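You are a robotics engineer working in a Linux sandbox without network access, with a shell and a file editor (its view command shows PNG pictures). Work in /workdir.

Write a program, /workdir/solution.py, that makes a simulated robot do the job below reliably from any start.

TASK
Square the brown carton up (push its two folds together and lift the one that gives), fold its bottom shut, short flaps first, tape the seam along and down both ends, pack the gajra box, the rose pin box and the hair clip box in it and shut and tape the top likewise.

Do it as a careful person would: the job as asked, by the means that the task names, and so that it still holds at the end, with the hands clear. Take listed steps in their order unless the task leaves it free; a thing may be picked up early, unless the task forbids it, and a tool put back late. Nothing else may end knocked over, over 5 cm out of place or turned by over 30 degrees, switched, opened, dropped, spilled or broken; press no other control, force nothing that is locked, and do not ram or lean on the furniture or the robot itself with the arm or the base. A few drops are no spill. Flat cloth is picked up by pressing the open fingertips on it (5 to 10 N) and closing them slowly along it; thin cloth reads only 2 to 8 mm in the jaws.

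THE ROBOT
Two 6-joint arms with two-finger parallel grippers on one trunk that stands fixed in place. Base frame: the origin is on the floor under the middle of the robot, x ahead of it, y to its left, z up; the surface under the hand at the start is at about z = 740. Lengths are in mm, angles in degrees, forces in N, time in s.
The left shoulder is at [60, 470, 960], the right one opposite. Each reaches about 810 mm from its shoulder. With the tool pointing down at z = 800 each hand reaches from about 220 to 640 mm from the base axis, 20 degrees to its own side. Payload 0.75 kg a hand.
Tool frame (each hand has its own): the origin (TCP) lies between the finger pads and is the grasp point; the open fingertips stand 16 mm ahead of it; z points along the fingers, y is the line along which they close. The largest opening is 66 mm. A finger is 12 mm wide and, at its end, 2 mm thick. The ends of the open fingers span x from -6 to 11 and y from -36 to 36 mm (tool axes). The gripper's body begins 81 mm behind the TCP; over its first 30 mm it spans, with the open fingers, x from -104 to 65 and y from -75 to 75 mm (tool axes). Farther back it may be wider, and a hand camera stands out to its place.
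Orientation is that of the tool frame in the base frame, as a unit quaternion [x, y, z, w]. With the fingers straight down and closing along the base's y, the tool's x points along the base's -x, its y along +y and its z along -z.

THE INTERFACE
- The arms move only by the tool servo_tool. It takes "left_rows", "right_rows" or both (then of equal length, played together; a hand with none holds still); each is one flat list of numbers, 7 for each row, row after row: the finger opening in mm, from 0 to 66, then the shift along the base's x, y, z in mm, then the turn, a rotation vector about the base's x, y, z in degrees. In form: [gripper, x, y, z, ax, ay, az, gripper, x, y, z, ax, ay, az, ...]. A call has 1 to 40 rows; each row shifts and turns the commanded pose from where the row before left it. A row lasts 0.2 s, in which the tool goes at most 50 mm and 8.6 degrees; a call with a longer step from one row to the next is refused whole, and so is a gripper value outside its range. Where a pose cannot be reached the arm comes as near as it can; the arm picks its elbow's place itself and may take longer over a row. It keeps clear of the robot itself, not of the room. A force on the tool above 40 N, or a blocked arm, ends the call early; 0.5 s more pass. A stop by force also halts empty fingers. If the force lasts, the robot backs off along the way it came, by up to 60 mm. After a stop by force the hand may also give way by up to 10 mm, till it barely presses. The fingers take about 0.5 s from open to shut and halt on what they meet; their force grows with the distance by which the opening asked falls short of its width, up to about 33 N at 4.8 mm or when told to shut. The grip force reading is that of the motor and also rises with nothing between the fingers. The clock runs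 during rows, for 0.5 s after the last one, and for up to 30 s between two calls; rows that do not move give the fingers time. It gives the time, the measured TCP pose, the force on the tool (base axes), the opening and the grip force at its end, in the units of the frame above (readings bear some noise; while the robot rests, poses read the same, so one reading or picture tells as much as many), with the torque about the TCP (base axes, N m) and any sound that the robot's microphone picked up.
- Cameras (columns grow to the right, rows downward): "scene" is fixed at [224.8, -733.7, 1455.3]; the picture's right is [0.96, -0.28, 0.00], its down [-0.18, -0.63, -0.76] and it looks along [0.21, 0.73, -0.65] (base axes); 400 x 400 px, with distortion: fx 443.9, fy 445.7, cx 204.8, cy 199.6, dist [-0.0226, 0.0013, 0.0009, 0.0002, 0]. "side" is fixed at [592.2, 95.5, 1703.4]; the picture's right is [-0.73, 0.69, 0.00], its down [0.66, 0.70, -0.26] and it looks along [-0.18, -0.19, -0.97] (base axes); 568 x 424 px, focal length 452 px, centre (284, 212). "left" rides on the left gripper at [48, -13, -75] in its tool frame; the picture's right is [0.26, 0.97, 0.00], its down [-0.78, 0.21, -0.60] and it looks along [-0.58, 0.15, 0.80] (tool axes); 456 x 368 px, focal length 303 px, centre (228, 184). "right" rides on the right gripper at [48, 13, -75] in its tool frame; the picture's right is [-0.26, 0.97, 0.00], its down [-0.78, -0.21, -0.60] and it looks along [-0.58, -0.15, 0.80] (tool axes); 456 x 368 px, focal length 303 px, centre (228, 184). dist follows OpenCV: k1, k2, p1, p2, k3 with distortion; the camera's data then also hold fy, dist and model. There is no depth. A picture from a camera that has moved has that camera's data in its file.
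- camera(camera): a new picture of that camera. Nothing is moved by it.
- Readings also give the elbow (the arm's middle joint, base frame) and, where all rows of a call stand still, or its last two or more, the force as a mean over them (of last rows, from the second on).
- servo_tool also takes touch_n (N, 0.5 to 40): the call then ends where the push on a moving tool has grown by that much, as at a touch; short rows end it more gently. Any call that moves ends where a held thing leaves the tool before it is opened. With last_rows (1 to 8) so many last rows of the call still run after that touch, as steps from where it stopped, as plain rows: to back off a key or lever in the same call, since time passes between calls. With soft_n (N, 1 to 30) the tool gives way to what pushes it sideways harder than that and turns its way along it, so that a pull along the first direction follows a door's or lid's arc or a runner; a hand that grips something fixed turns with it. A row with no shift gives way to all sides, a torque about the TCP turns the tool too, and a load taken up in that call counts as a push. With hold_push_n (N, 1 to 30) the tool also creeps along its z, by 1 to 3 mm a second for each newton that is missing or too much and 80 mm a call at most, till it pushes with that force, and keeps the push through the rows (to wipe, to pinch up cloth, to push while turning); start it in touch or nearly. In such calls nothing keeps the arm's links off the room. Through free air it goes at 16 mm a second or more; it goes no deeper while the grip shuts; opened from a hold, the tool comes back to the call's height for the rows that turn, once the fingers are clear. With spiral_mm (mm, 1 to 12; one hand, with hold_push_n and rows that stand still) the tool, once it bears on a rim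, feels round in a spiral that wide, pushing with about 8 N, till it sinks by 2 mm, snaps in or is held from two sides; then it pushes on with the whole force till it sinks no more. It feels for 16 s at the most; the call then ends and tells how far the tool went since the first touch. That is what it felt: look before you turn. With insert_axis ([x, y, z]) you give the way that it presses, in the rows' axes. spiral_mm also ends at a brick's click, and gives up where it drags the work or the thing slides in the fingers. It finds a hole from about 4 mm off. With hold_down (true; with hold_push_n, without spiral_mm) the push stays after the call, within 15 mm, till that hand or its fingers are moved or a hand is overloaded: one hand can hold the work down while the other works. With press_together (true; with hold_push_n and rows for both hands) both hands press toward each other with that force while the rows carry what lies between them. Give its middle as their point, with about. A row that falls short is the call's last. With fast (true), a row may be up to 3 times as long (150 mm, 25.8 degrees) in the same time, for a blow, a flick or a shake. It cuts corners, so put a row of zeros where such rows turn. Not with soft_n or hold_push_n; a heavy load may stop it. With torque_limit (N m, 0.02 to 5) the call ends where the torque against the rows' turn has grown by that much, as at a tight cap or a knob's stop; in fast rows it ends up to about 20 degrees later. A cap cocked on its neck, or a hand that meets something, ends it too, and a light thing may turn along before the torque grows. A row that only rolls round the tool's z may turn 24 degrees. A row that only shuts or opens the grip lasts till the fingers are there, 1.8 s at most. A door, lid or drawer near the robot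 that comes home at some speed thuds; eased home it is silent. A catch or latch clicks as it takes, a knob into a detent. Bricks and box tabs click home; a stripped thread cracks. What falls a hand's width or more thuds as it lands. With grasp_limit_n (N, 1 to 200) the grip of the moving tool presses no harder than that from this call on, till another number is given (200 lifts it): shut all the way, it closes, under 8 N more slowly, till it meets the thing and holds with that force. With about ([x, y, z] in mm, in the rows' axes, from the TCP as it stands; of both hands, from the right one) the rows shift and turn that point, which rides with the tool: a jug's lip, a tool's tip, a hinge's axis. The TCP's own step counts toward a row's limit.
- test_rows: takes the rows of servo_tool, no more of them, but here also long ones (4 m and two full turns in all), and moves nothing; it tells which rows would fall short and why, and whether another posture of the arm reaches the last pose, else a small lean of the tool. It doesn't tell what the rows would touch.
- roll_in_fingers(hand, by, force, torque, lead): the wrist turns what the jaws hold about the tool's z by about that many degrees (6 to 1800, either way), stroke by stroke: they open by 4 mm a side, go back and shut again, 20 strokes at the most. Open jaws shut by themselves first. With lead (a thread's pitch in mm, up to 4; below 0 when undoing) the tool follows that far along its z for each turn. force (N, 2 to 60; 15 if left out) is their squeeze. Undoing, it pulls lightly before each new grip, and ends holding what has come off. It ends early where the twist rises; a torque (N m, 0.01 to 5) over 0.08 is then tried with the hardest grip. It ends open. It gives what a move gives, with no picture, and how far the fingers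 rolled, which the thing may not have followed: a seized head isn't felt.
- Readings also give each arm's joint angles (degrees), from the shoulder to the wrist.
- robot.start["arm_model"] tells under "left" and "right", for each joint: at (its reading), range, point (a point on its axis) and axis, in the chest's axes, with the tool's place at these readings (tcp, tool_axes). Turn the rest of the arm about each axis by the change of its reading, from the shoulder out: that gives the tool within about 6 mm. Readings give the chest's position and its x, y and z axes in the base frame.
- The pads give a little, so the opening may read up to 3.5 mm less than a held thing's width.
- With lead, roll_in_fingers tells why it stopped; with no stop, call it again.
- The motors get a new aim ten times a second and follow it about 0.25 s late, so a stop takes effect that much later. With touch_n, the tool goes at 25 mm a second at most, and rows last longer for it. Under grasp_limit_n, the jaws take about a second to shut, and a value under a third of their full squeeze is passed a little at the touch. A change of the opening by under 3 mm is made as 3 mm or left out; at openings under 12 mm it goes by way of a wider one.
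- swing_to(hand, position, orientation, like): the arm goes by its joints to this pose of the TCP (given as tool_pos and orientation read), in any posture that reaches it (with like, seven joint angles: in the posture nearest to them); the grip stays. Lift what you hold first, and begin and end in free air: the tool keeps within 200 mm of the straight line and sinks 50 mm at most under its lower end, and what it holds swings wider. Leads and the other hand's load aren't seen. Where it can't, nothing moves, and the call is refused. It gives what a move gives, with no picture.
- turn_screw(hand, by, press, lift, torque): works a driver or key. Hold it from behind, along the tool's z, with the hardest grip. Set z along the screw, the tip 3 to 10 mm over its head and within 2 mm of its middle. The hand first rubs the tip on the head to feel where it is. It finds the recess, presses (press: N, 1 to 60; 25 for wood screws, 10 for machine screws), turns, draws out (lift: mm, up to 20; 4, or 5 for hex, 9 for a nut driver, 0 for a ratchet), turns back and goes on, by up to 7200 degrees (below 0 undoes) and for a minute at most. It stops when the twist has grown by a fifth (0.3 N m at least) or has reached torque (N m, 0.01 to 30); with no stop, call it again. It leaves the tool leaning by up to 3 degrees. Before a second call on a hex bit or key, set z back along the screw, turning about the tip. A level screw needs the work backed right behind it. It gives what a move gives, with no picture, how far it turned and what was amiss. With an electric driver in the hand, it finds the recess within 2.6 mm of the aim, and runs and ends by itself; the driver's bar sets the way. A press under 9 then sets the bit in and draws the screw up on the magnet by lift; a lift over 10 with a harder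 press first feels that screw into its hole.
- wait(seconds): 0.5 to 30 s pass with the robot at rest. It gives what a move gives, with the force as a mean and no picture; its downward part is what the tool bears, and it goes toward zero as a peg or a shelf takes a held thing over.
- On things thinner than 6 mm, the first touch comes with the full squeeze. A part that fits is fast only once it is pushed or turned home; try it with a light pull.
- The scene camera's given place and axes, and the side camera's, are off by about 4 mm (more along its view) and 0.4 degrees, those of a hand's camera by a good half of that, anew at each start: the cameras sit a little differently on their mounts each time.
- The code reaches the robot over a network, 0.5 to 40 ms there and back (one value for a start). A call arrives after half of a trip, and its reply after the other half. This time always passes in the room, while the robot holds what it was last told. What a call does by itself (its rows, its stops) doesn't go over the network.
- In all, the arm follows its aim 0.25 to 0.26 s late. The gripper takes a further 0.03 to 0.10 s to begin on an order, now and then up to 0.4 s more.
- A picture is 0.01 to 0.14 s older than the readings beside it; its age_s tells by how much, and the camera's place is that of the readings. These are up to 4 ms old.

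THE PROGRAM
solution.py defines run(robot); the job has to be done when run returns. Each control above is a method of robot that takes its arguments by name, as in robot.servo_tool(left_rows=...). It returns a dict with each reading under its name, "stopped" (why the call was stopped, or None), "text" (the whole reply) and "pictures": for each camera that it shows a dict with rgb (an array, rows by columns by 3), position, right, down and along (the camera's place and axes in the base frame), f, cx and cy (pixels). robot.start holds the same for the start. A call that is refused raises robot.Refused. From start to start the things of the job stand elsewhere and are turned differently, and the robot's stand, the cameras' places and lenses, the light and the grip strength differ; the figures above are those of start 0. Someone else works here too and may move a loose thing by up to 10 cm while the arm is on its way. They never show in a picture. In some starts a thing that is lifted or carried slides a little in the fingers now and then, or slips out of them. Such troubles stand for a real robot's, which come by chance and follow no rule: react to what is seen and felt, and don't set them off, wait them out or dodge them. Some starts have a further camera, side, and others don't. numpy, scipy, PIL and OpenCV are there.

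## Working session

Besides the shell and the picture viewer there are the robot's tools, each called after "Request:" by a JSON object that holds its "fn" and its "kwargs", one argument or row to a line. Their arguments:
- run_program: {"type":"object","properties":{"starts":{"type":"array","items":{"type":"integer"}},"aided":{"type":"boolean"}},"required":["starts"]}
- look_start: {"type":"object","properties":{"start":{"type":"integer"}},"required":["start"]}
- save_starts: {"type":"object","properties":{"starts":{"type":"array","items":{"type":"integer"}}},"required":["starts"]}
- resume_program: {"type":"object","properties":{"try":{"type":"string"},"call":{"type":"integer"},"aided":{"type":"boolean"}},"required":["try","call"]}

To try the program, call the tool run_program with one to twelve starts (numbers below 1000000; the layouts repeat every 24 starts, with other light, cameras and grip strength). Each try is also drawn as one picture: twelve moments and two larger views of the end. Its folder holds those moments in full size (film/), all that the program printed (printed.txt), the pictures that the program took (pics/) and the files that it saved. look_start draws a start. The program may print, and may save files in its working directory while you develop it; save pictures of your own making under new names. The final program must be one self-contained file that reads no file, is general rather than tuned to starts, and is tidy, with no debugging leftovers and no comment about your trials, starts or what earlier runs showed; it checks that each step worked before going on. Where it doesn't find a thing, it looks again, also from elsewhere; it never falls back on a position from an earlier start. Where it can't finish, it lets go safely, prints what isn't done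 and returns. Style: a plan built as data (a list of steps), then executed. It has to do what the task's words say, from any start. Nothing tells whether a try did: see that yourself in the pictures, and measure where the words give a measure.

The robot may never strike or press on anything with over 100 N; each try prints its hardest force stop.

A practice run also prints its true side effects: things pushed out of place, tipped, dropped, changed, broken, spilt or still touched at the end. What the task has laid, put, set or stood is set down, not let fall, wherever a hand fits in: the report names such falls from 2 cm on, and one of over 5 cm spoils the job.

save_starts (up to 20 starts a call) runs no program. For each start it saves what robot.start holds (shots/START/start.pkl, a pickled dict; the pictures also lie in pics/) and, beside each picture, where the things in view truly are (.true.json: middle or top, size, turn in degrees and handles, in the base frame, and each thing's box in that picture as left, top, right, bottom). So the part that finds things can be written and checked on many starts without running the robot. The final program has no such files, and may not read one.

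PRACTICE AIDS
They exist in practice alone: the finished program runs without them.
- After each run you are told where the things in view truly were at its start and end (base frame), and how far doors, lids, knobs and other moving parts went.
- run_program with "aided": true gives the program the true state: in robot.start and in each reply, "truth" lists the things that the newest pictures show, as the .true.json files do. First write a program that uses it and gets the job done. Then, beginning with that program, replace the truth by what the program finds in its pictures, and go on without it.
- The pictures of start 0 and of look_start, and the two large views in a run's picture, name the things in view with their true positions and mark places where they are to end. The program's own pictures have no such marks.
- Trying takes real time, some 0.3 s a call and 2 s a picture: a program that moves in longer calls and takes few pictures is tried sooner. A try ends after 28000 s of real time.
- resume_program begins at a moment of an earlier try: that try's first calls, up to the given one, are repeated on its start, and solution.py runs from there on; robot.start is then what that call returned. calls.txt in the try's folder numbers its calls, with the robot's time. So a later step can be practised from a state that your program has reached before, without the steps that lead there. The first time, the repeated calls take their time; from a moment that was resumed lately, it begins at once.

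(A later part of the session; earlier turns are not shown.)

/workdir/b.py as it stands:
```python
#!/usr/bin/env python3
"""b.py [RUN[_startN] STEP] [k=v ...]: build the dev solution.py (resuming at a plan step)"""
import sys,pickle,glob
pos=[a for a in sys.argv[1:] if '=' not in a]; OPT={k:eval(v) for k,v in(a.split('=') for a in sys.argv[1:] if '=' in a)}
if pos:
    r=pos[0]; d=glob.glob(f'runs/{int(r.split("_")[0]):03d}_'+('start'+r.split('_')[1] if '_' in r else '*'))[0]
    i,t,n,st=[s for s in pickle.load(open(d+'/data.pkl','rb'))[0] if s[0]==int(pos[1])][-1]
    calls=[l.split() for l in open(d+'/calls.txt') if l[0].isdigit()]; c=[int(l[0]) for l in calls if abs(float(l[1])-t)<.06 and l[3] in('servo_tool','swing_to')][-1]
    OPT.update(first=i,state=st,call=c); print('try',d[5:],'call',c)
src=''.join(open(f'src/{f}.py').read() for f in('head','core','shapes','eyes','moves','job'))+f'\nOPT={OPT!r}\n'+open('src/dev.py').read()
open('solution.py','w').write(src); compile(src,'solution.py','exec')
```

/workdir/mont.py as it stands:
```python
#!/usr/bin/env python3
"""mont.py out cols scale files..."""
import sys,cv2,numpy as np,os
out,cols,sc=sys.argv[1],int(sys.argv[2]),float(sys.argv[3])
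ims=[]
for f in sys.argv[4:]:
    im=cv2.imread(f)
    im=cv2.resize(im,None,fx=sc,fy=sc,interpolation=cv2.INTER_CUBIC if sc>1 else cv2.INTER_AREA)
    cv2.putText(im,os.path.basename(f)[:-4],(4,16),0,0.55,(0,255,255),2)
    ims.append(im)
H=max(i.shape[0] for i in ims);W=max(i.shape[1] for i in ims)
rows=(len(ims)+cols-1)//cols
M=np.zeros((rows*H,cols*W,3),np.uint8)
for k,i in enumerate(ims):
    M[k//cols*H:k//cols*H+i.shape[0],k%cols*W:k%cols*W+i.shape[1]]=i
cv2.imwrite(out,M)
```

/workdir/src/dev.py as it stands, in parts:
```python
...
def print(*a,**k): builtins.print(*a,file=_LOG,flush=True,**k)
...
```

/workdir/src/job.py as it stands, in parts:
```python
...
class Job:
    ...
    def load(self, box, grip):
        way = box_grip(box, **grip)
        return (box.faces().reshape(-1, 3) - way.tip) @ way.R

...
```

```bash
cd /workdir && cat src/dev.py; cat last.sh
```

```text
import pickle, builtins, traceback, time, json
np.set_printoptions(precision=0,suppress=True,linewidth=200)
_LOG=open('log.txt','a')
def print(*a,**k): builtins.print(*a,file=_LOG,flush=True,**k)
TRUTH={}; SHOTS=[]; SNAPS=[]; OPT=globals().get('OPT',{})
class Spy:
    def __init__(s,robot): s.r=robot; s.start=robot.start; s.Refused=robot.Refused; s.last=robot.start; s.n=OPT.get('call',0); s.take(robot.start)
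    def take(s,r):
        for t in r.get('truth',[]): TRUTH[t['name']]=t
        if 'left_tool_pos' in r: s.last=r
        for k in r:
            if 'out of reach' in k: print('   SHORT',k[:5],r[k][:130])
        if r.get('heard'): print('   HEARD',r['heard'])
        if r.get('stopped'): print('   STOPPED',r['stopped'][:110])
        return r
    def __getattr__(s,name):
        if name.startswith('__'): raise AttributeError(name)
        def f(**kw):
            s.n+=1; r=s.take(getattr(s.r,name)(**kw))
            if name=='camera': SHOTS.append((s.n,kw['camera'],{k:v for k,v in s.last.items() if k not in('text','pictures','arm_model','truth')},dict(TRUTH)))
            return r
        return f
def true_carton(like):
    T=TRUTH
    if 'brown carton left wall' not in T or 'brown carton back wall' not in T: return None
    L,B=T['brown carton left wall'],T['brown carton back wall']; e=vec(*B['centre'])-vec(*B['pivot']); k=vec(*L['axis']); a=L['now']
    pl=vec(*L['pivot']); pb=vec(*B['pivot']); e=unit(e); c=2*vec(*L['centre'])-pl; s=unit(vec(*L['centre'])-pl)
    F=T.get('brown carton'); m=(vec(*F['centre'])+vec(*B['centre']))/2 if F else vec(*B['centre'])
    yaw=like.yaw+wrap(azimuth(e)-like.yaw,180); out=replace(like,x=m[0],y=m[1],yaw=yaw,shear=a if like.stance!='upright' else 180-a); out.z=m[2]; out.tilt=np.degrees(np.arccos(abs(k[2])))
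    if like.stance!='lying':
        for n in('front','back','left','right'):
            f=T.get(f"brown carton {n} {'top' if like.stance=='upright' else 'bottom'} flap")
            if f: d=vec(*f['pivot'])-m; setattr(out,SIDES[int(round((azimuth(d)-yaw)/90))%4],f['now'])
    return out
def cs(c): return f"{c.x:.0f},{c.y:.0f},{c.yaw:.0f} sh{c.shear:.0f}"+(f" f{c.near:.0f},{c.right:.0f},{c.far:.0f},{c.left:.0f}" if c.stance!='lying' else '')
def status(job):
    rig=job.rig; o=f"[{rig.reading['time_s']:.0f}|{rig.robot.n}]"
    for h in HANDS:
        p,R=rig.pose(h)
        if h in job.rests and np.linalg.norm(p-job.rests[h].tip)<30: continue
        o+=f" {h[0].upper()}{p.round().astype(int)} e{(p-rig.goal[h].tip).round().astype(int)} F{rig.force(h).round().astype(int)} g{rig.width(h):.0f}"
    c=job.carton and true_carton(job.carton)
    if c: o+=' T '+cs(c)+(f' tilt{c.tilt:.0f}' if 1.5<c.tilt<88.5 else '')
    g=TRUTH.get('red tape gun')
    if g and g['tilt']>25 and job.carton:
        from scipy.optimize import least_squares
        cc=vec(*g['centre']); d=cc-vec(*g['handles'][0]); G0=rig.pose('right')[1]@HALF_TURN@DOWN
        G=rmat(least_squares(lambda w:np.r_[rmat(w)@G0@vec(93.7,17.8,0)-d,(np.degrees(np.arccos((rmat(w)@G0)[2,2]))-g['tilt'])*1.5,.3*w@G0[:,0]],vec(0,0,0)).x)@G0
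        r=cc+G@vec(141.5,-50.5,0)-c.at(z=c.hinge('left')[0][2]+CARD); o+=f" roller{vec(r@az(c.yaw),r@az(c.yaw-90),r[2])} rel{rvec(G.T@G0)}"
    return o.replace('[ ','[').replace('  ',' ').replace('  ',' ')
def wrap_method(cls,name,after):
    f=getattr(cls,name)
    def g(s,*a,**k):
        r=f(s,*a,**k); after(s,r,*a,**k); return r
    setattr(cls,name,g)
def _fc(s,r,*a,**k):
    c=true_carton(r)
    if c: print(f"  carton {cs(r)} err {r.x-c.x:.0f},{r.y-c.y:.0f},{r.yaw-c.yaw:.0f} T {cs(c)}")
def _th(name,r,tag):
    t=TRUTH.get(name)
    if t and r: print(f"  {tag} {name[:5]} {r.x:.0f},{r.y:.0f},{r.yaw:.0f} err {r.x-t['centre'][0]:.0f},{r.y-t['centre'][1]:.0f},{wrap(r.yaw-t['yaw'],180):.0f}")
    else: print(' ',tag,name,r and (round(r.x),round(r.y),round(r.yaw)))
wrap_method(Job,'find_carton',_fc)
wrap_method(Job,'find_box',lambda s,r,n,*a:_th(n,r,'box'))
wrap_method(Job,'find_gun',lambda s,r,*a:_th('red tape gun',r,'gun'))
wrap_method(Eyes,'close_look',lambda s,r,h,t:_th(getattr(t,'name','red tape gun'),r,'close '+h))
wrap_method(Job,'survey',lambda s,r:print(f"  table {s.front:.0f},{s.edge:.0f} leaflet {s.leaflet.x:.0f},{s.leaflet.y:.0f} offs",*s.eyes.offset.values()))
JOB=[]
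def _mv(s,r,**k):
    if OPT.get('verbose') and not k.get('free'):
        if OPT['verbose']>1: s.robot.camera(camera='side')
        print('  ',status(JOB[0]))
wrap_method(Rig,'move',_mv)
_move=Rig.move
def _checked(s,**kw):
    for h in HANDS:
        if h in kw and not kw.get('free'):
            ws=kw[h] if isinstance(kw[h],list) else [kw[h]]; mg=margin(h,[s.goal[h]]+ws,s.q[h])
            if mg<0: print('   margin',h,ws[-1].tip.round(),s.q[h].round(),'->',joints(h,ws[-1].tip,ws[-1].R,s.q[h]).round(),round(mg))
    return _move(s,**kw)
Rig.move=_checked
def flat(o):
    if isinstance(o,(Job,Rig,Eyes,Way,Block,Thing)): return ('@',type(o).__name__,{k:flat(v) for k,v in o.__dict__.items() if k not in('robot','reading') and not(k=='rig' and isinstance(o,Eyes))})
    if isinstance(o,dict): return {k:flat(v) for k,v in o.items()}
    if isinstance(o,list): return [flat(v) for v in o]
    return o
def unflat(o):
    if isinstance(o,tuple) and len(o)==3 and isinstance(o[0],str) and o[0]=='@':
        x=object.__new__(globals()[o[1]]); x.__dict__.update({k:unflat(v) for k,v in o[2].items()}); return x
    if isinstance(o,dict): return {k:unflat(v) for k,v in o.items()}
    if isinstance(o,list): return [unflat(v) for v in o]
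    return o
def run(robot):
    import zlib
    spy=Spy(robot); job=Job(spy); first=OPT.get('first',0); t0=time.time()
    if 'state' in OPT:
        st,T=pickle.loads(zlib.decompress(OPT['state'])); old=unflat(st); TRUTH.update(T)
        for k in('rig','eyes'): getattr(job,k).__dict__.update(old.__dict__.pop(k).__dict__)
        job.__dict__.update(old.__dict__)
    JOB.append(job)
    try:
        for i,(name,step,*args) in list(enumerate(PLAN))[first:OPT.get('last',99)+1]:
            SNAPS.append((i,spy.last['time_s'],spy.n,zlib.compress(pickle.dumps((flat(job),TRUTH)))))
            print(f'== {i} {name} {status(job)}')
            if 'execute' in globals() and not OPT.get('plain'): execute(job,step,args)
            else: step(job,*args)
        SNAPS.append((i+1,spy.last['time_s'],spy.n,zlib.compress(pickle.dumps((flat(job),TRUTH)))))
        print('== END',status(job))
    except Exception as e:
        tb=traceback.extract_tb(e.__traceback__); print('!! FAILED',repr(e),[f'{t.name}:{t.lineno}' for t in tb][-5:])
        for c in job.eyes.fixed: spy.camera(camera=c)
        print(status(job))
    print(f'real {time.time()-t0:.0f}s')
    pickle.dump((SNAPS,SHOTS),open('data.pkl','wb'))
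#!/bin/bash
# last.sh [cols scale]: print log of newest run and montage its pictures
d=$(ls -d runs/* | tail -1); echo $d; cat $d/log.txt | sed -E "s/ L \[[^]]*\] e\[[^]]*\] F\[[^]]*\] g[0-9]+/${L:-&}/" | cut -c1-${W:-200} | tail -${N:-80}
./mont.py v/a.png ${1:-3} ${2:-1.0} $(ls $d/pics/*.png | grep -v /000_ | tail -${3:-12}) 2>/dev/null
```

```bash
cd /workdir && sed -n 286,380p src/job.py; cat lay.py | head -30; cat mont.py; cat crop.py
```

```text
            R = tool(rot(Z, turn) @ -k, Z * roll)
            held = Way(hinge + e * along - k * 6 + Z * CARD / 2, R)
            ways = [Way(held.tip - R[:, 2] * back, rot(np.cross(Z, R[:, 2]), tilt) @ R, 62)
                    for back, tilt in ((108, 24), (62, 17), (0, 6))]
            pose = carried(held, (hinge, axes))
            middle, last = carton.frame()[0], goal.frame()[0]
            for f, height in ((0, 25), (0.2, 62), (0.45, 45), (0.75, 35), (1, 18), (1, 0)):
                A = slerp(axes, end_axes, f)
                centre = middle + (last - middle) * min(1, f / 0.45) + Z * height
                ways.append(pose(centre + A @ axes.T @ (hinge - middle) * vec(1, 1, 1), A))
            ways[-1].tip[2] = ways[-2].tip[2] - 18
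            options.append((abs(along) / 12 + abs(turn) / 6, ways, ways))
        ways = self.pick("right", options, "the carton's open end", carton)
        self.go("right", ways[0])
        self.must(right=ways[1:3], step=10, rest=1)
        self.pinch("right")
        self.must(right=ways[3:], step=10, turn=4, rest=2)
        self.carton = goal

    def bend_square(self):
        """While the right hand holds a long wall, the left one pushes the carton past square, so that it stays so."""
        for reach in (134, 141, 147):
            carton = self.find_carton("shear")
            if carton.shear > 85:
                break
            hinge, axes = wall_frame(carton)
            e, n, _ = axes.T
            corner = (hinge - e * LENGTH / 2) * vec(1, 1, 0) + Z * 868
            options = []
            for turn, tilt in product((0, -15, 15, -30), (50, 42, 58)):
                R, ways = leaning(rot(Z, turn) @ e, tilt), []
                for angle in np.linspace(carton.shear, reach, 6):
                    s = e * cos(angle) + n * sin(angle)
                    out = np.cross(Z, s)
                    ways.append(Way(corner - s * 90 + out * (CARD + 4), R, 0, -out * 4))
                ways = [ways[0].shifted(-e * 45, 0)] + ways
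                options.append((abs(turn) / 10 + abs(tilt - 50) / 4, ways, ways))
            ways = self.pick("left", options, "the short wall", carton)
            self.go("left", ways[0])
            self.must(left=ways[1:], step=5, rest=10)
            self.must(left=[way.shifted(0) for way in ways[-2::-1]], step=10)
            self.carton = replace(carton, shear=88)
            self.carton.x, self.carton.y, _ = hinge - (e * cos(88) + n * sin(88)) * WIDTH / 2
            self.rest("left")
        if abs(self.find_carton("shear").shear - 90) > 8:
            raise Trouble("the carton does not stay square")
        self.carry(spot := self.fold_spot(), self.rig.goal["right"])

    def carry(self, goal, held, lift=14):
        """Takes the pinched carton to a place, either way round, and lets go."""
        pose, options = carried(held, (self.carton.at(), rot(Z, self.carton.yaw))), []
        for turn in wrap(goal.yaw - self.carton.yaw + vec(0, 180)):
            ways = [pose(self.carton.at() + (goal.at() - self.carton.at()) * f + Z * lift,
                         rot(Z, self.carton.yaw + turn * f)) for f in np.linspace(0, 1, 5)]
            ways.append(ways[-1].shifted(-Z * (lift + 1)))
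            options.append((abs(turn) / 10, ways, ways))
        self.must(right=self.pick("right", options, "the carton's next place", self.carton), step=10, turn=4, rest=1)
        self.release("right", 45)
        self.back_off("right", 100)
        self.carton = replace(self.carton, x=goal.x, y=goal.y, yaw=goal.yaw)

    def bring_to(self, goal):
        """Pinches the right long flap from above and slides the carton to a place."""
        for attempt in range(3):
            carton = self.find_carton()
            if carton.apart(goal) < 15:
                return
            hinge, out = carton.hinge("right")
            options = []
            for roll in (1, -1):
                way = Way(hinge + out * CARD / 2 + Z * 22, tool(-Z, out * roll), 45)
                last = carried(way, (carton.at(), rot(Z, carton.yaw)))(goal.at(), rot(Z, goal.yaw))
                options.append((0, [way.shifted(Z * 70, 45), way, last], way))
            way = self.pick("right", options, "the long flap", carton)
            self.go("right", way.shifted(Z * 70, 45))
            self.must(right=way, step=12)
            self.pinch("right")
            self.carry(goal, way, 4 if self.packed else 12)
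            self.rest("right")
        raise Trouble("the carton does not get to its place")

    # ------------------------------------------------------------ the flaps

    def fold_short_flaps(self):
        self.rest()
        for side in SHORT:
            self.fold_short_flap(side)

    def fold_short_flap(self, side):
        """Bends the flap in by its top, then opens the fingers so that the outer one presses it past flat."""
        carton = self.find_carton()
        hinge, out = carton.hinge(side)
        axis = np.cross(out, Z)

        def at(R, angle, radius, tilt, gap, opening=None):
import json,glob,numpy as np,cv2
def truth(s):
    T={}
    for f in glob.glob(f'shots/{s}/pics/*.true.json'):
        d=json.load(open(f)); d=d if isinstance(d,list) else d['things']
        for t in d: T[t['name']]=t
    return T
def layout(s):
    T={}
    for d in glob.glob('shots/*'):
        if int(d[6:])%24==s%24: T.update(truth(d[6:]))
    return T
if __name__=='__main__':
  S=.4; ims=[]
  for s in range(24):
    T=layout(s); im=np.full((int(640*S),int(960*S),3),255,np.uint8)
    def px(p): return (int((300-p[1])*S),int((860-p[0])*S))
    def box(c,sz,yaw,col,th=1):
        a=np.radians(yaw); e=np.array([np.cos(a),np.sin(a)]); f=np.array([-e[1],e[0]]); c=np.array(c[:2])
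        cv2.polylines(im,[np.array([px(c+e*sz[0]/2*i+f*sz[1]/2*j) for i,j in((1,1),(1,-1),(-1,-1),(-1,1))])],True,col,th)
    box([548,-132],[604,808],0,(150,150,150))
    for n,col in (('gajra box',(200,0,255)),('rose pin box',(0,150,0)),('hair clip box',(0,200,255)),('red tape gun',(0,0,255)),('carton leaflet',(0,0,0))):
        if n in T: box(T[n]['centre'],T[n]['size'],T[n]['yaw'],col,2)
    t=T['brown carton left wall']; v=-np.array(t['axis']); u=np.cross([0,0,1],v); c=np.array(t['pivot'])-u*30
    box(c,[340,231],np.degrees(np.arctan2(u[1],u[0])),(30,80,140),2); cv2.circle(im,px(c+u*170),4,(255,0,0),-1)
    cv2.putText(im,str(s),(5,18),0,.6,(0,0,0),2); ims.append(im)
  cv2.imwrite('v/lay.png',np.vstack([np.hstack(ims[i*6:i*6+6]) for i in range(4)]))
#!/usr/bin/env python3
"""mont.py out cols scale files..."""
import sys,cv2,numpy as np,os
out,cols,sc=sys.argv[1],int(sys.argv[2]),float(sys.argv[3])
ims=[]
for f in sys.argv[4:]:
    im=cv2.imread(f)
    im=cv2.resize(im,None,fx=sc,fy=sc,interpolation=cv2.INTER_CUBIC if sc>1 else cv2.INTER_AREA)
    cv2.putText(im,os.path.basename(f)[:-4],(4,16),0,0.55,(0,255,255),2)
    ims.append(im)
H=max(i.shape[0] for i in ims);W=max(i.shape[1] for i in ims)
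rows=(len(ims)+cols-1)//cols
M=np.zeros((rows*H,cols*W,3),np.uint8)
for k,i in enumerate(ims):
    M[k//cols*H:k//cols*H+i.shape[0],k%cols*W:k%cols*W+i.shape[1]]=i
cv2.imwrite(out,M)
#!/usr/bin/env python3
"""crop.py scale  file:x0,y0,x1,y1 ... -> v/b.png (files relative to newest run's pics)"""
import sys,glob,os; from PIL import Image
d=sorted(glob.glob('runs/*'))[-1]+'/pics/'; k=float(sys.argv[1]); ims=[]
for a in sys.argv[2:]:
    f,b=a.split(':'); f=f if os.path.exists(f) else glob.glob(d+f+'*.png')[0]; im=Image.open(f).convert('RGB').crop(tuple(map(int,b.split(',')))); ims.append(im.resize((int(im.width*k),int(im.height*k)),Image.LANCZOS))
o=Image.new('RGB',(sum(i.width for i in ims),max(i.height for i in ims))); x=0
for i in ims: o.paste(i,(x,0)); x+=i.width
o.save('v/b.png')
```

```bash
cd /workdir && python3 - <<'E'
import json,glob
for s in range(24):
    T={}
    for f in glob.glob(f'shots/{s}/pics/*.true.json'):
        d=json.load(open(f))
        for t in (d if isinstance(d,list) else d.get('things',d.get('truth',[]))): T[t['name']]=t
    if s==0: print(list(T))
    o=f'{s:2d}'
    for n in T:
        if 'flap' in n or 'wall' in n: continue
        t=T[n]; c=t.get('centre') or t.get('top')
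        o+=f" | {n[:6]} {c[0]:.0f},{c[1]:.0f},{t.get('yaw',0):.0f}"
    print(o)
E
```

```text
['gajra box', 'brown carton inside', 'rose pin box', 'hair clip box', 'brown carton left bottom flap', 'brown carton front bottom flap', 'brown carton back bottom flap', 'brown carton left wall', 'brown carton right bottom flap', 'brown carton back wall', 'brown carton right wall', 'brown carton left top flap', 'brown carton front top flap', 'brown carton back top flap', 'brown carton right top flap', 'red tape gun']
 0 | gajra  310,107,60 | brown  397,-149,-125 | rose p 439,51,-34 | hair c 628,142,-115 | red ta 416,-457,11
 1 | brown  399,-132,-96 | gajra  331,94,-87 | brown  360,-128,-96 | rose p 476,47,-46 | hair c 611,98,100 | red ta 471,-481,2 | carton 741,-231,-89
 2 | brown  415,-110,-98 | gajra  347,162,-63 | brown  376,-105,-98 | rose p 447,85,90 | hair c 583,137,79 | red ta 427,-432,4 | carton 724,-231,-96
 3 | gajra  299,128,-166 | brown  406,-126,-96 | rose p 430,150,-90 | hair c 459,25,-9 | carton 692,-186,-90
 4 | brown  439,-140,-88 | gajra  303,68,88 | brown  400,-141,-88 | rose p 416,136,-105 | hair c 506,98,-107 | carton 655,-183,-89 | red ta 432,-499,3
 5 | brown  443,-216,-90 | gajra  353,4,-86 | brown  403,-216,-90 | rose p 453,4,-95 | hair c 595,-95,84 | carton 742,-286,-90 | red ta 462,-587,2
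 6 | gajra  390,175,152 | brown  332,-82,-60 | rose p 699,173,-49 | hair c 523,91,48 | red ta 441,-393,-1
 7 | gajra  349,160,-168 | brown  370,-97,-70 | rose p 494,107,159 | hair c 644,159,-176 | red ta 446,-442,-2 | carton 709,-131,-84
 8 | brown  393,-116,-90 | gajra  303,104,-86 | brown  353,-116,-90 | rose p 423,45,-91 | hair c 591,103,123
 9 | gajra  383,162,-173 | brown  386,-122,-102 | rose p 500,33,-174 | hair c 626,151,-68
10 | brown  443,-66,-90 | gajra  342,102,-2 | brown  403,-66,-90 | rose p 405,202,43 | hair c 633,141,63
11 | gajra  345,148,-106 | brown  424,-106,-111 | rose p 517,125,-121 | hair c 658,160,8
12 | brown  443,-66,-90 | gajra  363,180,73 | brown  403,-66,-90 | rose p 469,170,72 | hair c 594,182,-57 | red ta 462,-437,2
13 | brown  473,-22,-97 | gajra  318,163,-110 | brown  434,-18,-97 | rose p 441,185,96 | hair c 594,190,50
14 | brown  397,-129,-90 | gajra  297,59,108 | brown  358,-129,-90 | rose p 520,185,10 | hair c 429,52,-49 | carton 630,-96,-85
15 | brown  416,-93,-71 | gajra  318,163,-73 | brown  379,-106,-71 | rose p 449,147,49 | hair c 685,144,45 | red ta 440,-410,3
16 | brown  371,-51,-93 | gajra  387,113,-167 | brown  332,-49,-93 | rose p 387,213,-17 | hair c 512,115,71
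17 | brown  424,-127,-61 | gajra  380,127,101 | brown  389,-146,-61 | rose p 528,96,-76 | hair c 674,127,-154
18 | brown  454,-62,-114 | gajra  373,154,-72 | brown  418,-46,-114 | rose p 463,136,-87 | hair c 629,153,-4
19 | brown  354,-72,-73 | gajra  352,137,131 | brown  316,-83,-73 | rose p 525,14,72 | hair c 478,164,-63
20 | brown  441,-85,-100 | gajra  375,122,-160 | brown  402,-78,-100 | rose p 509,154,79 | hair c 652,188,35
21 | brown  434,-39,-90 | gajra  314,191,104 | brown  394,-38,-90 | rose p 456,182,-82 | hair c 554,157,-74
22 | brown  465,-119,-105 | gajra  305,95,-77 | brown  427,-109,-105 | rose p 610,108,-94 | hair c 431,88,60
23 | brown  468,-66,-102 | gajra  343,144,130 | brown  430,-57,-102 | rose p 463,199,-84 | hair c 646,166,138
```

```bash
cd /workdir && ./b.py last=7 verbose=1
```

```text
(no output)
```

Request:
{"fn": "run_program", "kwargs": {
  "starts": [1],
  "aided": true
}}

```text
start 1: the program ran to its end; ended at 100 s after 45 calls; force stops 0; side effects: carton is still touched; picture: runs/063_start1/film.png
truly, at the start (base frame, mm): brown carton middle [399.0, -132.0, 742.0], turned -96.0 degrees; gajra box middle [331.0, 94.0, 758.0], turned -87.0 degrees; brown carton inside top [360.0, -128.0, 813.0], turned -96.0 degrees; rose pin box middle [476.0, 47.0, 755.0], turned -46.0 degrees; hair clip box middle [611.0, 98.0, 757.0], turned 100.0 degrees; brown carton back wall middle [385.0, -271.0, 751.0], turned to 178.0 degrees (shut 90.0, open 0.0); brown carton back bottom flap middle [304.0, -263.0, 751.0], turned to 0.0 degrees (shut 90.0, open 0.0); brown carton right bottom flap middle [305.0, -293.0, 744.0], turned to -0.0 degrees (shut 90.0, open 0.0); brown carton front bottom flap middle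 [318.0, -124.0, 742.0], turned to 0.0 degrees (shut 90.0, open 0.0); brown carton left wall middle [402.0, -102.0, 748.0], turned to 2.0 degrees (shut 90.0, open 0.0); brown carton left bottom flap middle [325.0, -94.0, 748.0], turned to 0.0 degrees (shut 90.0, open 0.0); brown carton back top flap middle [466.0, -279.0, 751.0], turned to 0.0 degrees (shut 90.0, open 0.0); brown carton front top flap middle [480.0, -140.0, 742.0], turned to 0.0 degrees (shut 90.0, open 0.0); brown carton left top flap middle [479.0, -110.0, 748.0], turned to 0.0 degrees (shut 90.0, open 0.0); red tape gun middle [471.0, -481.0, 769.0], turned 2.0 degrees; carton leaflet middle [741.0, -231.0, 873.0], turned -89.0 degrees
truly, at the end (base frame, mm): brown carton middle [422.0, -125.0, 742.0], turned -91.0 degrees; gajra box middle [321.0, 153.0, 758.0], turned -180.0 degrees; brown carton inside top [383.0, -124.0, 814.0], turned -91.0 degrees; rose pin box middle [461.0, 154.0, 755.0], turned 0.0 degrees; hair clip box middle [611.0, 98.0, 757.0], turned 100.0 degrees; brown carton left wall middle [423.0, -95.0, 748.0], turned to 2.0 degrees (shut 90.0, open 0.0); brown carton right wall middle [418.0, -295.0, 745.0], turned to 2.0 degrees (shut 90.0, open 0.0); brown carton back wall middle [419.0, -265.0, 751.0], turned to 178.0 degrees (shut 90.0, open 0.0); brown carton left bottom flap middle [345.0, -93.0, 749.0], turned to 0.0 degrees (shut 90.0, open 0.0); brown carton right bottom flap middle [340.0, -293.0, 745.0], turned to -0.0 degrees (shut 90.0, open 0.0); brown carton left top flap middle [500.0, -97.0, 748.0], turned to -0.0 degrees (shut 90.0, open 0.0); brown carton right top flap middle [495.0, -297.0, 744.0], turned to 0.4 degrees (shut 90.0, open 0.0); brown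 carton back bottom flap middle [337.0, -263.0, 751.0], turned to 0.0 degrees (shut 90.0, open 0.0); red tape gun middle [471.0, -481.0, 769.0], turned 2.0 degrees; brown carton front bottom flap middle [341.0, -123.0, 743.0], turned to 0.1 degrees (shut 90.0, open 0.0); brown carton back top flap middle [500.0, -267.0, 750.0], turned to -0.1 degrees (shut 90.0, open 0.0)
truly, parts that move: brown carton back wall turns from 90 (shut) to 0 (open) degrees: 178 at the start, 178 to 178 on the way, 178 at the end; brown carton back bottom flap turns from 90 (shut) to 0 (open) degrees: 0 at the start, 0 to 0 on the way, 0 at the end; brown carton right bottom flap turns from 90 (shut) to 0 (open) degrees: -0 at the start, -0 to -0 on the way, -0 at the end; brown carton front bottom flap turns from 90 (shut) to 0 (open) degrees: 0 at the start, 0 to 0.1 on the way, 0.1 at the end; brown carton left wall turns from 90 (shut) to 0 (open) degrees: 2 at the start, 2 to 2 on the way, 2 at the end; brown carton left bottom flap turns from 90 (shut) to 0 (open) degrees: 0 at the start, 0 to 0 on the way, 0 at the end; brown carton back top flap turns from 90 (shut) to 0 (open) degrees: 0 at the start, -0.1 to 0 on the way, -0.1 at the end; brown carton front top flap turns from 90 (shut) to 0 (open) degrees: 0 at the start, 0 to 0.5 on the way, 0.5 at the end
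```

```bash
cd /workdir; ./last.sh 4 0.7 12
```

```text
runs/063_start1
== 0 look over the table [0|0] L[278 82 1041] e[0 0 0] F[0 0 0] g66 R[357 -214 954] e[0 0 0] F[1 0 -1] g66
  gun red t 468,-474,2 err -3,7,0
  box gajra 324,98,93 err -7,4,0
  box hair  604,104,101 err -7,6,1
  box rose  469,52,134 err -7,5,0
== 1 move the boxes out of the way [8|4] T 392,-202,-96 sh2
  box gajra 324,98,93 err -7,4,0
  close left gajra 324,90,92 err -6,-4,-1
   [19|9] L[324 92 756] e[-1 2 0] F[0 1 1] g66 T 392,-202,-96 sh2
   [22|10] L[323 92 756] e[-1 2 0] F[0 0 3] g51 T 392,-202,-96 sh2
   [24|11] L[324 91 810] e[-1 2 -1] F[0 0 -2] g51 T 392,-202,-96 sh2
   [31|13] L[322 149 757] e[2 1 2] F[0 0 1] g51 T 392,-202,-96 sh2
   [33|14] L[322 149 757] e[2 1 2] F[0 0 1] g66 T 392,-202,-96 sh2
   [34|15] L[323 148 812] e[3 0 1] F[-1 0 -2] g66 T 392,-202,-96 sh2
  box rose  470,48,134 err -6,0,0
  close left rose  474,51,313 err -2,4,-1
   [44|21] L[474 53 750] e[0 2 0] F[0 1 0] g66 T 392,-202,-96 sh2
   [48|22] L[473 53 748] e[0 2 -2] F[-1 1 1] g44 T 392,-202,-96 sh2
   [50|23] L[473 54 800] e[-1 3 -5] F[2 -2 -1] g44 T 392,-202,-96 sh2
   [56|25] L[450 151 751] e[0 3 2] F[0 -1 1] g44 T 392,-202,-96 sh2
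   [58|26] L[449 152 749] e[-1 4 0] F[-1 1 1] g66 T 392,-202,-96 sh2
   [59|27] L[450 150 805] e[0 2 0] F[0 0 -1] g66 T 392,-202,-96 sh2
== 2 slide the flat carton into place [63|28] T 392,-202,-96 sh2
  carton 387,-202,-96 sh2 err -5,-0,-0 T 392,-202,-96 sh2
   [76|33] L[413 -94 781] e[3 1 -6] F[1 -2 -2] g0 R[411 -303 786] e[1 2 -1] F[0 0 -2] g0 T 421,-201,-92 sh2
  carton 416,-200,-92 sh2 err -5,1,0 T 421,-201,-92 sh2
== 3 push the folds together [85|37] T 421,-201,-92 sh2
  carton 416,-200,-92 sh2 err -5,1,0 T 421,-201,-92 sh2
   [98|42] L[423 -15 743] e[0 -2 3] F[-5 7 5] g0 R[408 -388 745] e[0 2 0] F[0 0 1] g40 T 421,-201,-92 sh2
   STOPPED stopped in row 10 (left hand): the arm was blocked; the commanded pose is now the measured one
   [100|43] L[424 -27 744] e[0 0 0] F[-2 1 1] g0 R[414 -369 756] e[0 0 0] F[0 0 1] g40 T 420,-195,-92 sh2
!! FAILED Trouble('a move ended early (stopped in row 10 (left hand): the arm was blocked; the commanded pose is now the measured one)') ['run:1486', 'squeeze_open:998', 'must:756']
[100|45] L[424 -27 744] e[0 0 0] F[-2 1 1] g0 R[414 -369 756] e[0 0 0] F[0 0 1] g40 T 420,-195,-92 sh2
real 69s
```

```bash
cd /workdir && for f in e6.py e7.py; do echo "## $f"; cat $f; done; grep -n "def lean" -A14 lib0.py; cat runs/017*/log.txt | cut -c1-220 | head -40; tail -3 runs/063_start1/calls.txt | cut -c1-600
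```

```text
## e6.py
def run(robot):
    b=Bot(robot); b.cam('side'); t=-X
    H=Held(b); H.show('start')
    b.go('left',V(400,200,950),DOWN)
    for y,phi,F in [(-36,30,10)]:
        b.go('right',*H.pose(V(445,y,800),t,phi),still=3); b.cam('side'); H.show('above'); H.update()
        b.go('right',*H.pose(V(445,y,775),t,phi),still=1)
        b.go('right',*H.pose(V(445,y,762),t,phi,-Z*F),still=8,step=4); H.show(f'press {F}')
        for x in (420,390,350):
            b.go('right',*H.pose(V(x,y,762),t,phi,-Z*F),still=2,step=5); H.show(f'draw')
        b.cam('side')
        b.go('right',*H.pose(V(340,y,820),t,phi),still=3,step=5); H.show(f'lift'); b.carton()
    b.cam('side','scene')
## e7.py
def camat(h,target,along,dist,down):
    """tool pose so that the hand camera looks at target"""
    s=-1 if h=='left' else 1
    cp=V(48,13*s,-75); al=unit(V(-.58,-.15*s,.80)); dn=V(-.78,-.21*s,-.60); dn=unit(dn-al*np.dot(al,dn))
    C=np.column_stack([np.cross(dn,al),dn,al]); a=unit(along); d=unit(np.asarray(down,float)-a*np.dot(a,down))
    R=np.column_stack([np.cross(d,a),d,a])@C.T
    return target-a*dist-R@cp,R
def run(robot):
    b=Bot(robot); b.cam('side'); t=-X
    H=Held(b); H.show('start')
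    ro=V(470,-150,900)
    b.go('right',*H.pose(ro,t,30),still=3); H.update(); H.show('up')
    for al,dn in [(-Y,-Z),(-Y+.5*Z,-Z),(-Y-X*.8,-Z),(-Y+X*.8,-Z)]:
        for k in (1,-1):
            p,R=camat('left',ro+Z*20,al,170,k*dn); q=ik('left',p,R); print(p,q)
            if q is not None and np.all(q>LIM[:,0]) and np.all(q<LIM[:,1]) and p[2]>800:
                b.go('left',p+Y*50,R); b.go('left',p,R,still=3); b.cam('left'); H.show(''); break
117:def lean(h,p,R,F):
118-    q=ik(h,p,R)
119-    if q is None: print('   NO IK',h,p); return p,R
120-    dq=np.degrees(jac(h,q)[:3].T@np.asarray(F,float)/KQ)
121-    return fk(h,q+dq)[:2]
122-def PT(h,t,R,g=None,F=(0,0,0)):
123-    return (*lean(h,np.asarray(t,float)-R[:,2]*16,R,F),g)
124-def camat(h,target,along,dist,down):
125-    """tool pose so that the hand camera looks at target"""
126-    s=-1 if h=='left' else 1
127-    cp=V(48,13*s,-75); al=unit(V(-.58,-.15*s,.80)); dn=V(-.78,-.21*s,-.60); dn=unit(dn-al*np.dot(al,dn))
128-    C=np.column_stack([np.cross(dn,al),dn,al]); a=unit(along); d=unit(np.asarray(down,float)-a*np.dot(a,down))
129-    R=np.column_stack([np.cross(d,a),d,a])@C.T
130-    return target-a*dist-R@cp,R
131-def frontframe(b):
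[21.4] arc 20: L [432  41 760] e[25 40 -7] F[-2 19  3] g0 R [ 438 -312  779] e[  7 -41 -12] F[  2 -18   0] g40
    LW=10  root [442.0, -68.0, 742.0] yaw -89.0 tilt 0
[23.9] arc 30: L [438  33 759] e[13 25 -1] F[-4 13  4] g0 R [ 436 -316  801] e[ -1 -19 -10] F[ 0 -9 -1] g40
    LW=19  root [446.0, -77.0, 742.0] yaw -91.0 tilt 0
[26.5] arc 45: L [444  14 757] e[12 22 -1] F[-4 13  5] g0 R [ 438 -321  831] e[ -2 -12  -8] F[ 0 -6  0] g40
    LW=33  root [450.0, -97.0, 742.0] yaw -91.0 tilt 0
[28.8] arc 60: L [453  -7 756] e[21 29  0] F[-5 17  7] g0 R [ 440 -324  855] e[  1 -14  -6] F[ 0 -7  3] g40
    LW=46  root [457.0, -120.0, 742.0] yaw -92.0 tilt 0
[30.9] arc 75: L [454 -24 756] e[23 25  1] F[-2 16  6] g0 R [ 449 -312  876] e[ 10 -21   0] F[-1 -9  8] g40
    LW=60  root [460.0, -137.0, 742.0] yaw -91.0 tilt 0
[33.0] arc 85: L [438 -39 756] e[7 9 1] F[1 4 1] g0 R [ 442 -272  882] e[ 4 -5  3] F[-1 -3  4] g40
    LW=87  root [450.0, -152.0, 743.0] yaw -88.0 tilt 1
[35.1] arc 95: L [434 -44 758] e[3 4 3] F[ 1  3 -1] g0 R [ 440 -253  880] e[  3 -10   0] F[-4 -6  2] g40
    LW=97  root [448.0, -156.0, 744.0] yaw -87.0 tilt 1
[37.2] arc 105: L [446 -34 756] e[15 14  2] F[1 9 0] g0 R [ 446 -240  878] e[  9 -21   2] F[ -4 -10   6] g40
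    LW=103  root [457.0, -157.0, 744.0] yaw -88.0 tilt 2
[40.8] arc 85: L [445 -34 756] e[8 9 3] F[0 3 5] g0 R [ 442 -272  872] e[ 1  2 -7] F[ 3  1 -1] g40
    LW=86  root [455.0, -147.0, 742.0] yaw -88.0 tilt 0
[43.1] arc 75: L [445 -34 756] e[5 6 4] F[0 2 2] g0 R [ 442 -298  869] e[ 0  3 -6] F[3 1 0] g40
    LW=75  root [455.0, -147.0, 742.0] yaw -88.0 tilt 0
[45.4] arc 65: L [442 -36 756] e[0 0 5] F[1 0 1] g0 R [ 443 -325  861] e[ 0  2 -5] F[ 3  1 -1] g40
    LW=63  root [454.0, -148.0, 742.0] yaw -87.0 tilt 0
[48.1] arc 50: L [442 -36 756] e[0 0 5] F[0 0 1] g0 R [ 443 -355  846] e[0 3 0] F[2 1 0] g40
    LW=50  root [454.0, -148.0, 742.0] yaw -87.0 tilt 0
[50.2] arc 40: L [442 -36 756] e[0 0 5] F[0 1 2] g0 R [ 444 -372  832] e[1 3 3] F[0 0 1] g40
    LW=50  root [454.0, -148.0, 742.0] yaw -87.0 tilt 0
    LW=50  root [454.0, -148.0, 742.0] yaw -87.0 tilt 0
43 100.2 s servo_tool
44 100.2 s camera
45 100.2 s camera
```

```bash
cd /workdir && ./last.sh 2 1.3 2 >/dev/null
```

```text
(no output)
```

View /workdir/v/a.png

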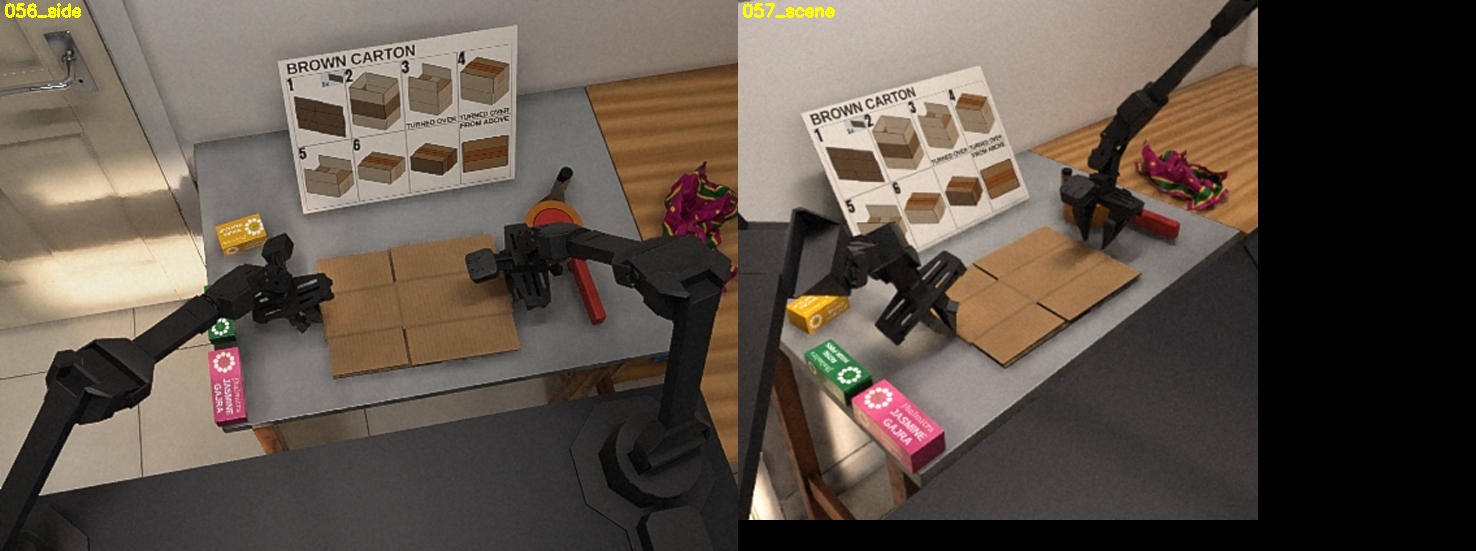

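```bash
cd /workdir && grep -l "arc" e*.py; ls runs/017* runs/018*; cat runs/018*/log.txt | cut -c1-200 | head -30; grep -h -i "blocked" runs/*/log.txt | cut -c1-200 | head -20
```

```text
e10.py
e11.py
e12.py
e2.py
e29.py
e8.py
runs/017_start12:
calls.txt
data.pkl
film
film.png
log.txt
pics
printed.txt
solution.py

runs/018_start12:
calls.txt
data.pkl
film
film.png
log.txt
pics
printed.txt
solution.py
    LW=103 RW=103  root [457.0, -157.0, 744.0] yaw -88.0 tilt 2
    LW=104 RW=104  root [457.0, -158.0, 745.0] yaw -88.0 tilt 2
    LW=105 RW=105  root [457.0, -160.0, 745.0] yaw -88.0 tilt 2
[101.8] arc 85: L [444 -34 756] e[7 8 3] F[0 3 5] g0 R [ 442 -271  873] e[ 1  3 -6] F[ 3  1 -1] g40
    LW=87 RW=87  root [455.0, -148.0, 742.0] yaw -88.0 tilt 0
[104.1] arc 75: L [443 -35 756] e[3 5 4] F[0 4 4] g0 R [ 442 -298  869] e[ 0  3 -6] F[ 3  1 -1] g40
    LW=75 RW=75  root [455.0, -147.0, 742.0] yaw -87.0 tilt 0
[106.4] arc 65: L [442 -36 756] e[-1  1  5] F[-1  1  2] g0 R [ 442 -324  861] e[-1  3 -5] F[3 1 0] g40
    LW=63 RW=63  root [454.0, -148.0, 742.0] yaw -87.0 tilt 0
[108.5] arc 55: L [442 -36 756] e[-1  1  5] F[-1  1  2] g0 R [ 443 -345  852] e[ 0  4 -2] F[ 2  1 -1] g40
    LW=57 RW=57  root [454.0, -148.0, 742.0] yaw -87.0 tilt 0
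[110.6] arc 45: L [442 -36 756] e[-1  1  5] F[-1  1  2] g0 R [ 443 -363  841] e[0 4 3] F[1 1 1] g40
    LW=57 RW=57  root [454.0, -148.0, 742.0] yaw -87.0 tilt 0
[112.3] arc 40: L [442 -36 756] e[-1  1  5] F[-1  1  2] g0 R [ 444 -372  834] e[2 4 5] F[0 0 1] g40
    LW=57 RW=57  root [454.0, -148.0, 742.0] yaw -87.0 tilt 0
    LW=57 RW=57  root [454.0, -148.0, 742.0] yaw -87.0 tilt 0
[136.6] arc 60: L [432 -46 757] e[0 3 2] F[1 0 0] g0 R [ 436 -328  854] e[-4 -3 -7] F[ 0 -1 -1] g40
    LW=68 RW=68  root [450.0, -157.0, 742.0] yaw -84.0 tilt 0
[140.3] arc 85: L [432 -46 757] e[0 3 2] F[1 0 0] g0 R [ 437 -269  879] e[-1 -2 -1] F[-3 -2  0] g40
    LW=91 RW=91  root [452.0, -157.0, 748.0] yaw -83.0 tilt 3
[143.4] arc 105: L [450 -32 756] e[19 16  2] F[2 8 0] g0 R [ 444 -240  872] e[  7 -22  -4] F[ -5 -11   0] g40
    LW=105 RBF=5 RW=105  root [466.0, -162.0, 748.0] yaw -86.0 tilt 2
[146.1] arc 120: L [463 -21 756] e[32 27  1] F[ 1 16  3] g0 R [ 452 -228  862] e[ 17 -43   0] F[ -8 -20   8] g40
    LW=111 RBF=7 RW=111  root [479.0, -156.0, 746.0] yaw -87.0 tilt 2
[149.2] arc 100: L [448 -33 756] e[17 15  1] F[1 8 3] g0 R [ 443 -242  869] e[  6 -11  -9] F[ 3 -3  0] g40
    LW=105 RBF=5 RW=105  root [466.0, -162.0, 747.0] yaw -85.0 tilt 1
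[152.2] arc 85: L [446 -34 756] e[9 9 3] F[0 4 6] g0 R [ 440 -272  873] e[ 0  2 -6] F[ 3  2 -1] g40
    LW=86 RBF=2 RW=86  root [462.0, -147.0, 742.0] yaw -87.0 tilt 1
[154.5] arc 75: L [446 -34 756] e[6 6 4] F[-1  3  4] g0 R [ 443 -299  870] e[ 1  2 -5] F[ 3  1 -1] g40
    LW=74 RBF=2 RW=74  root [463.0, -146.0, 742.0] yaw -86.0 tilt 0
   STOPPED stopped in row 7 (right hand): the arm was blocked (hand on something outside); the comman
   STOPPED stopped in row 15 (right hand): the arm was blocked (hand on something outside); the comma
   STOPPED stopped in row 7 (right hand): the arm was blocked; the commanded pose is now the measured one
   STOPPED stopped in row 10 (left hand): the arm was blocked; the commanded pose is now the measured one
!! FAILED Trouble('a move ended early (stopped in row 10 (left hand): the arm was blocked; the commanded pose is now the measured one)') ['run:1486', 'squeeze_open:998', 'must:756']
```

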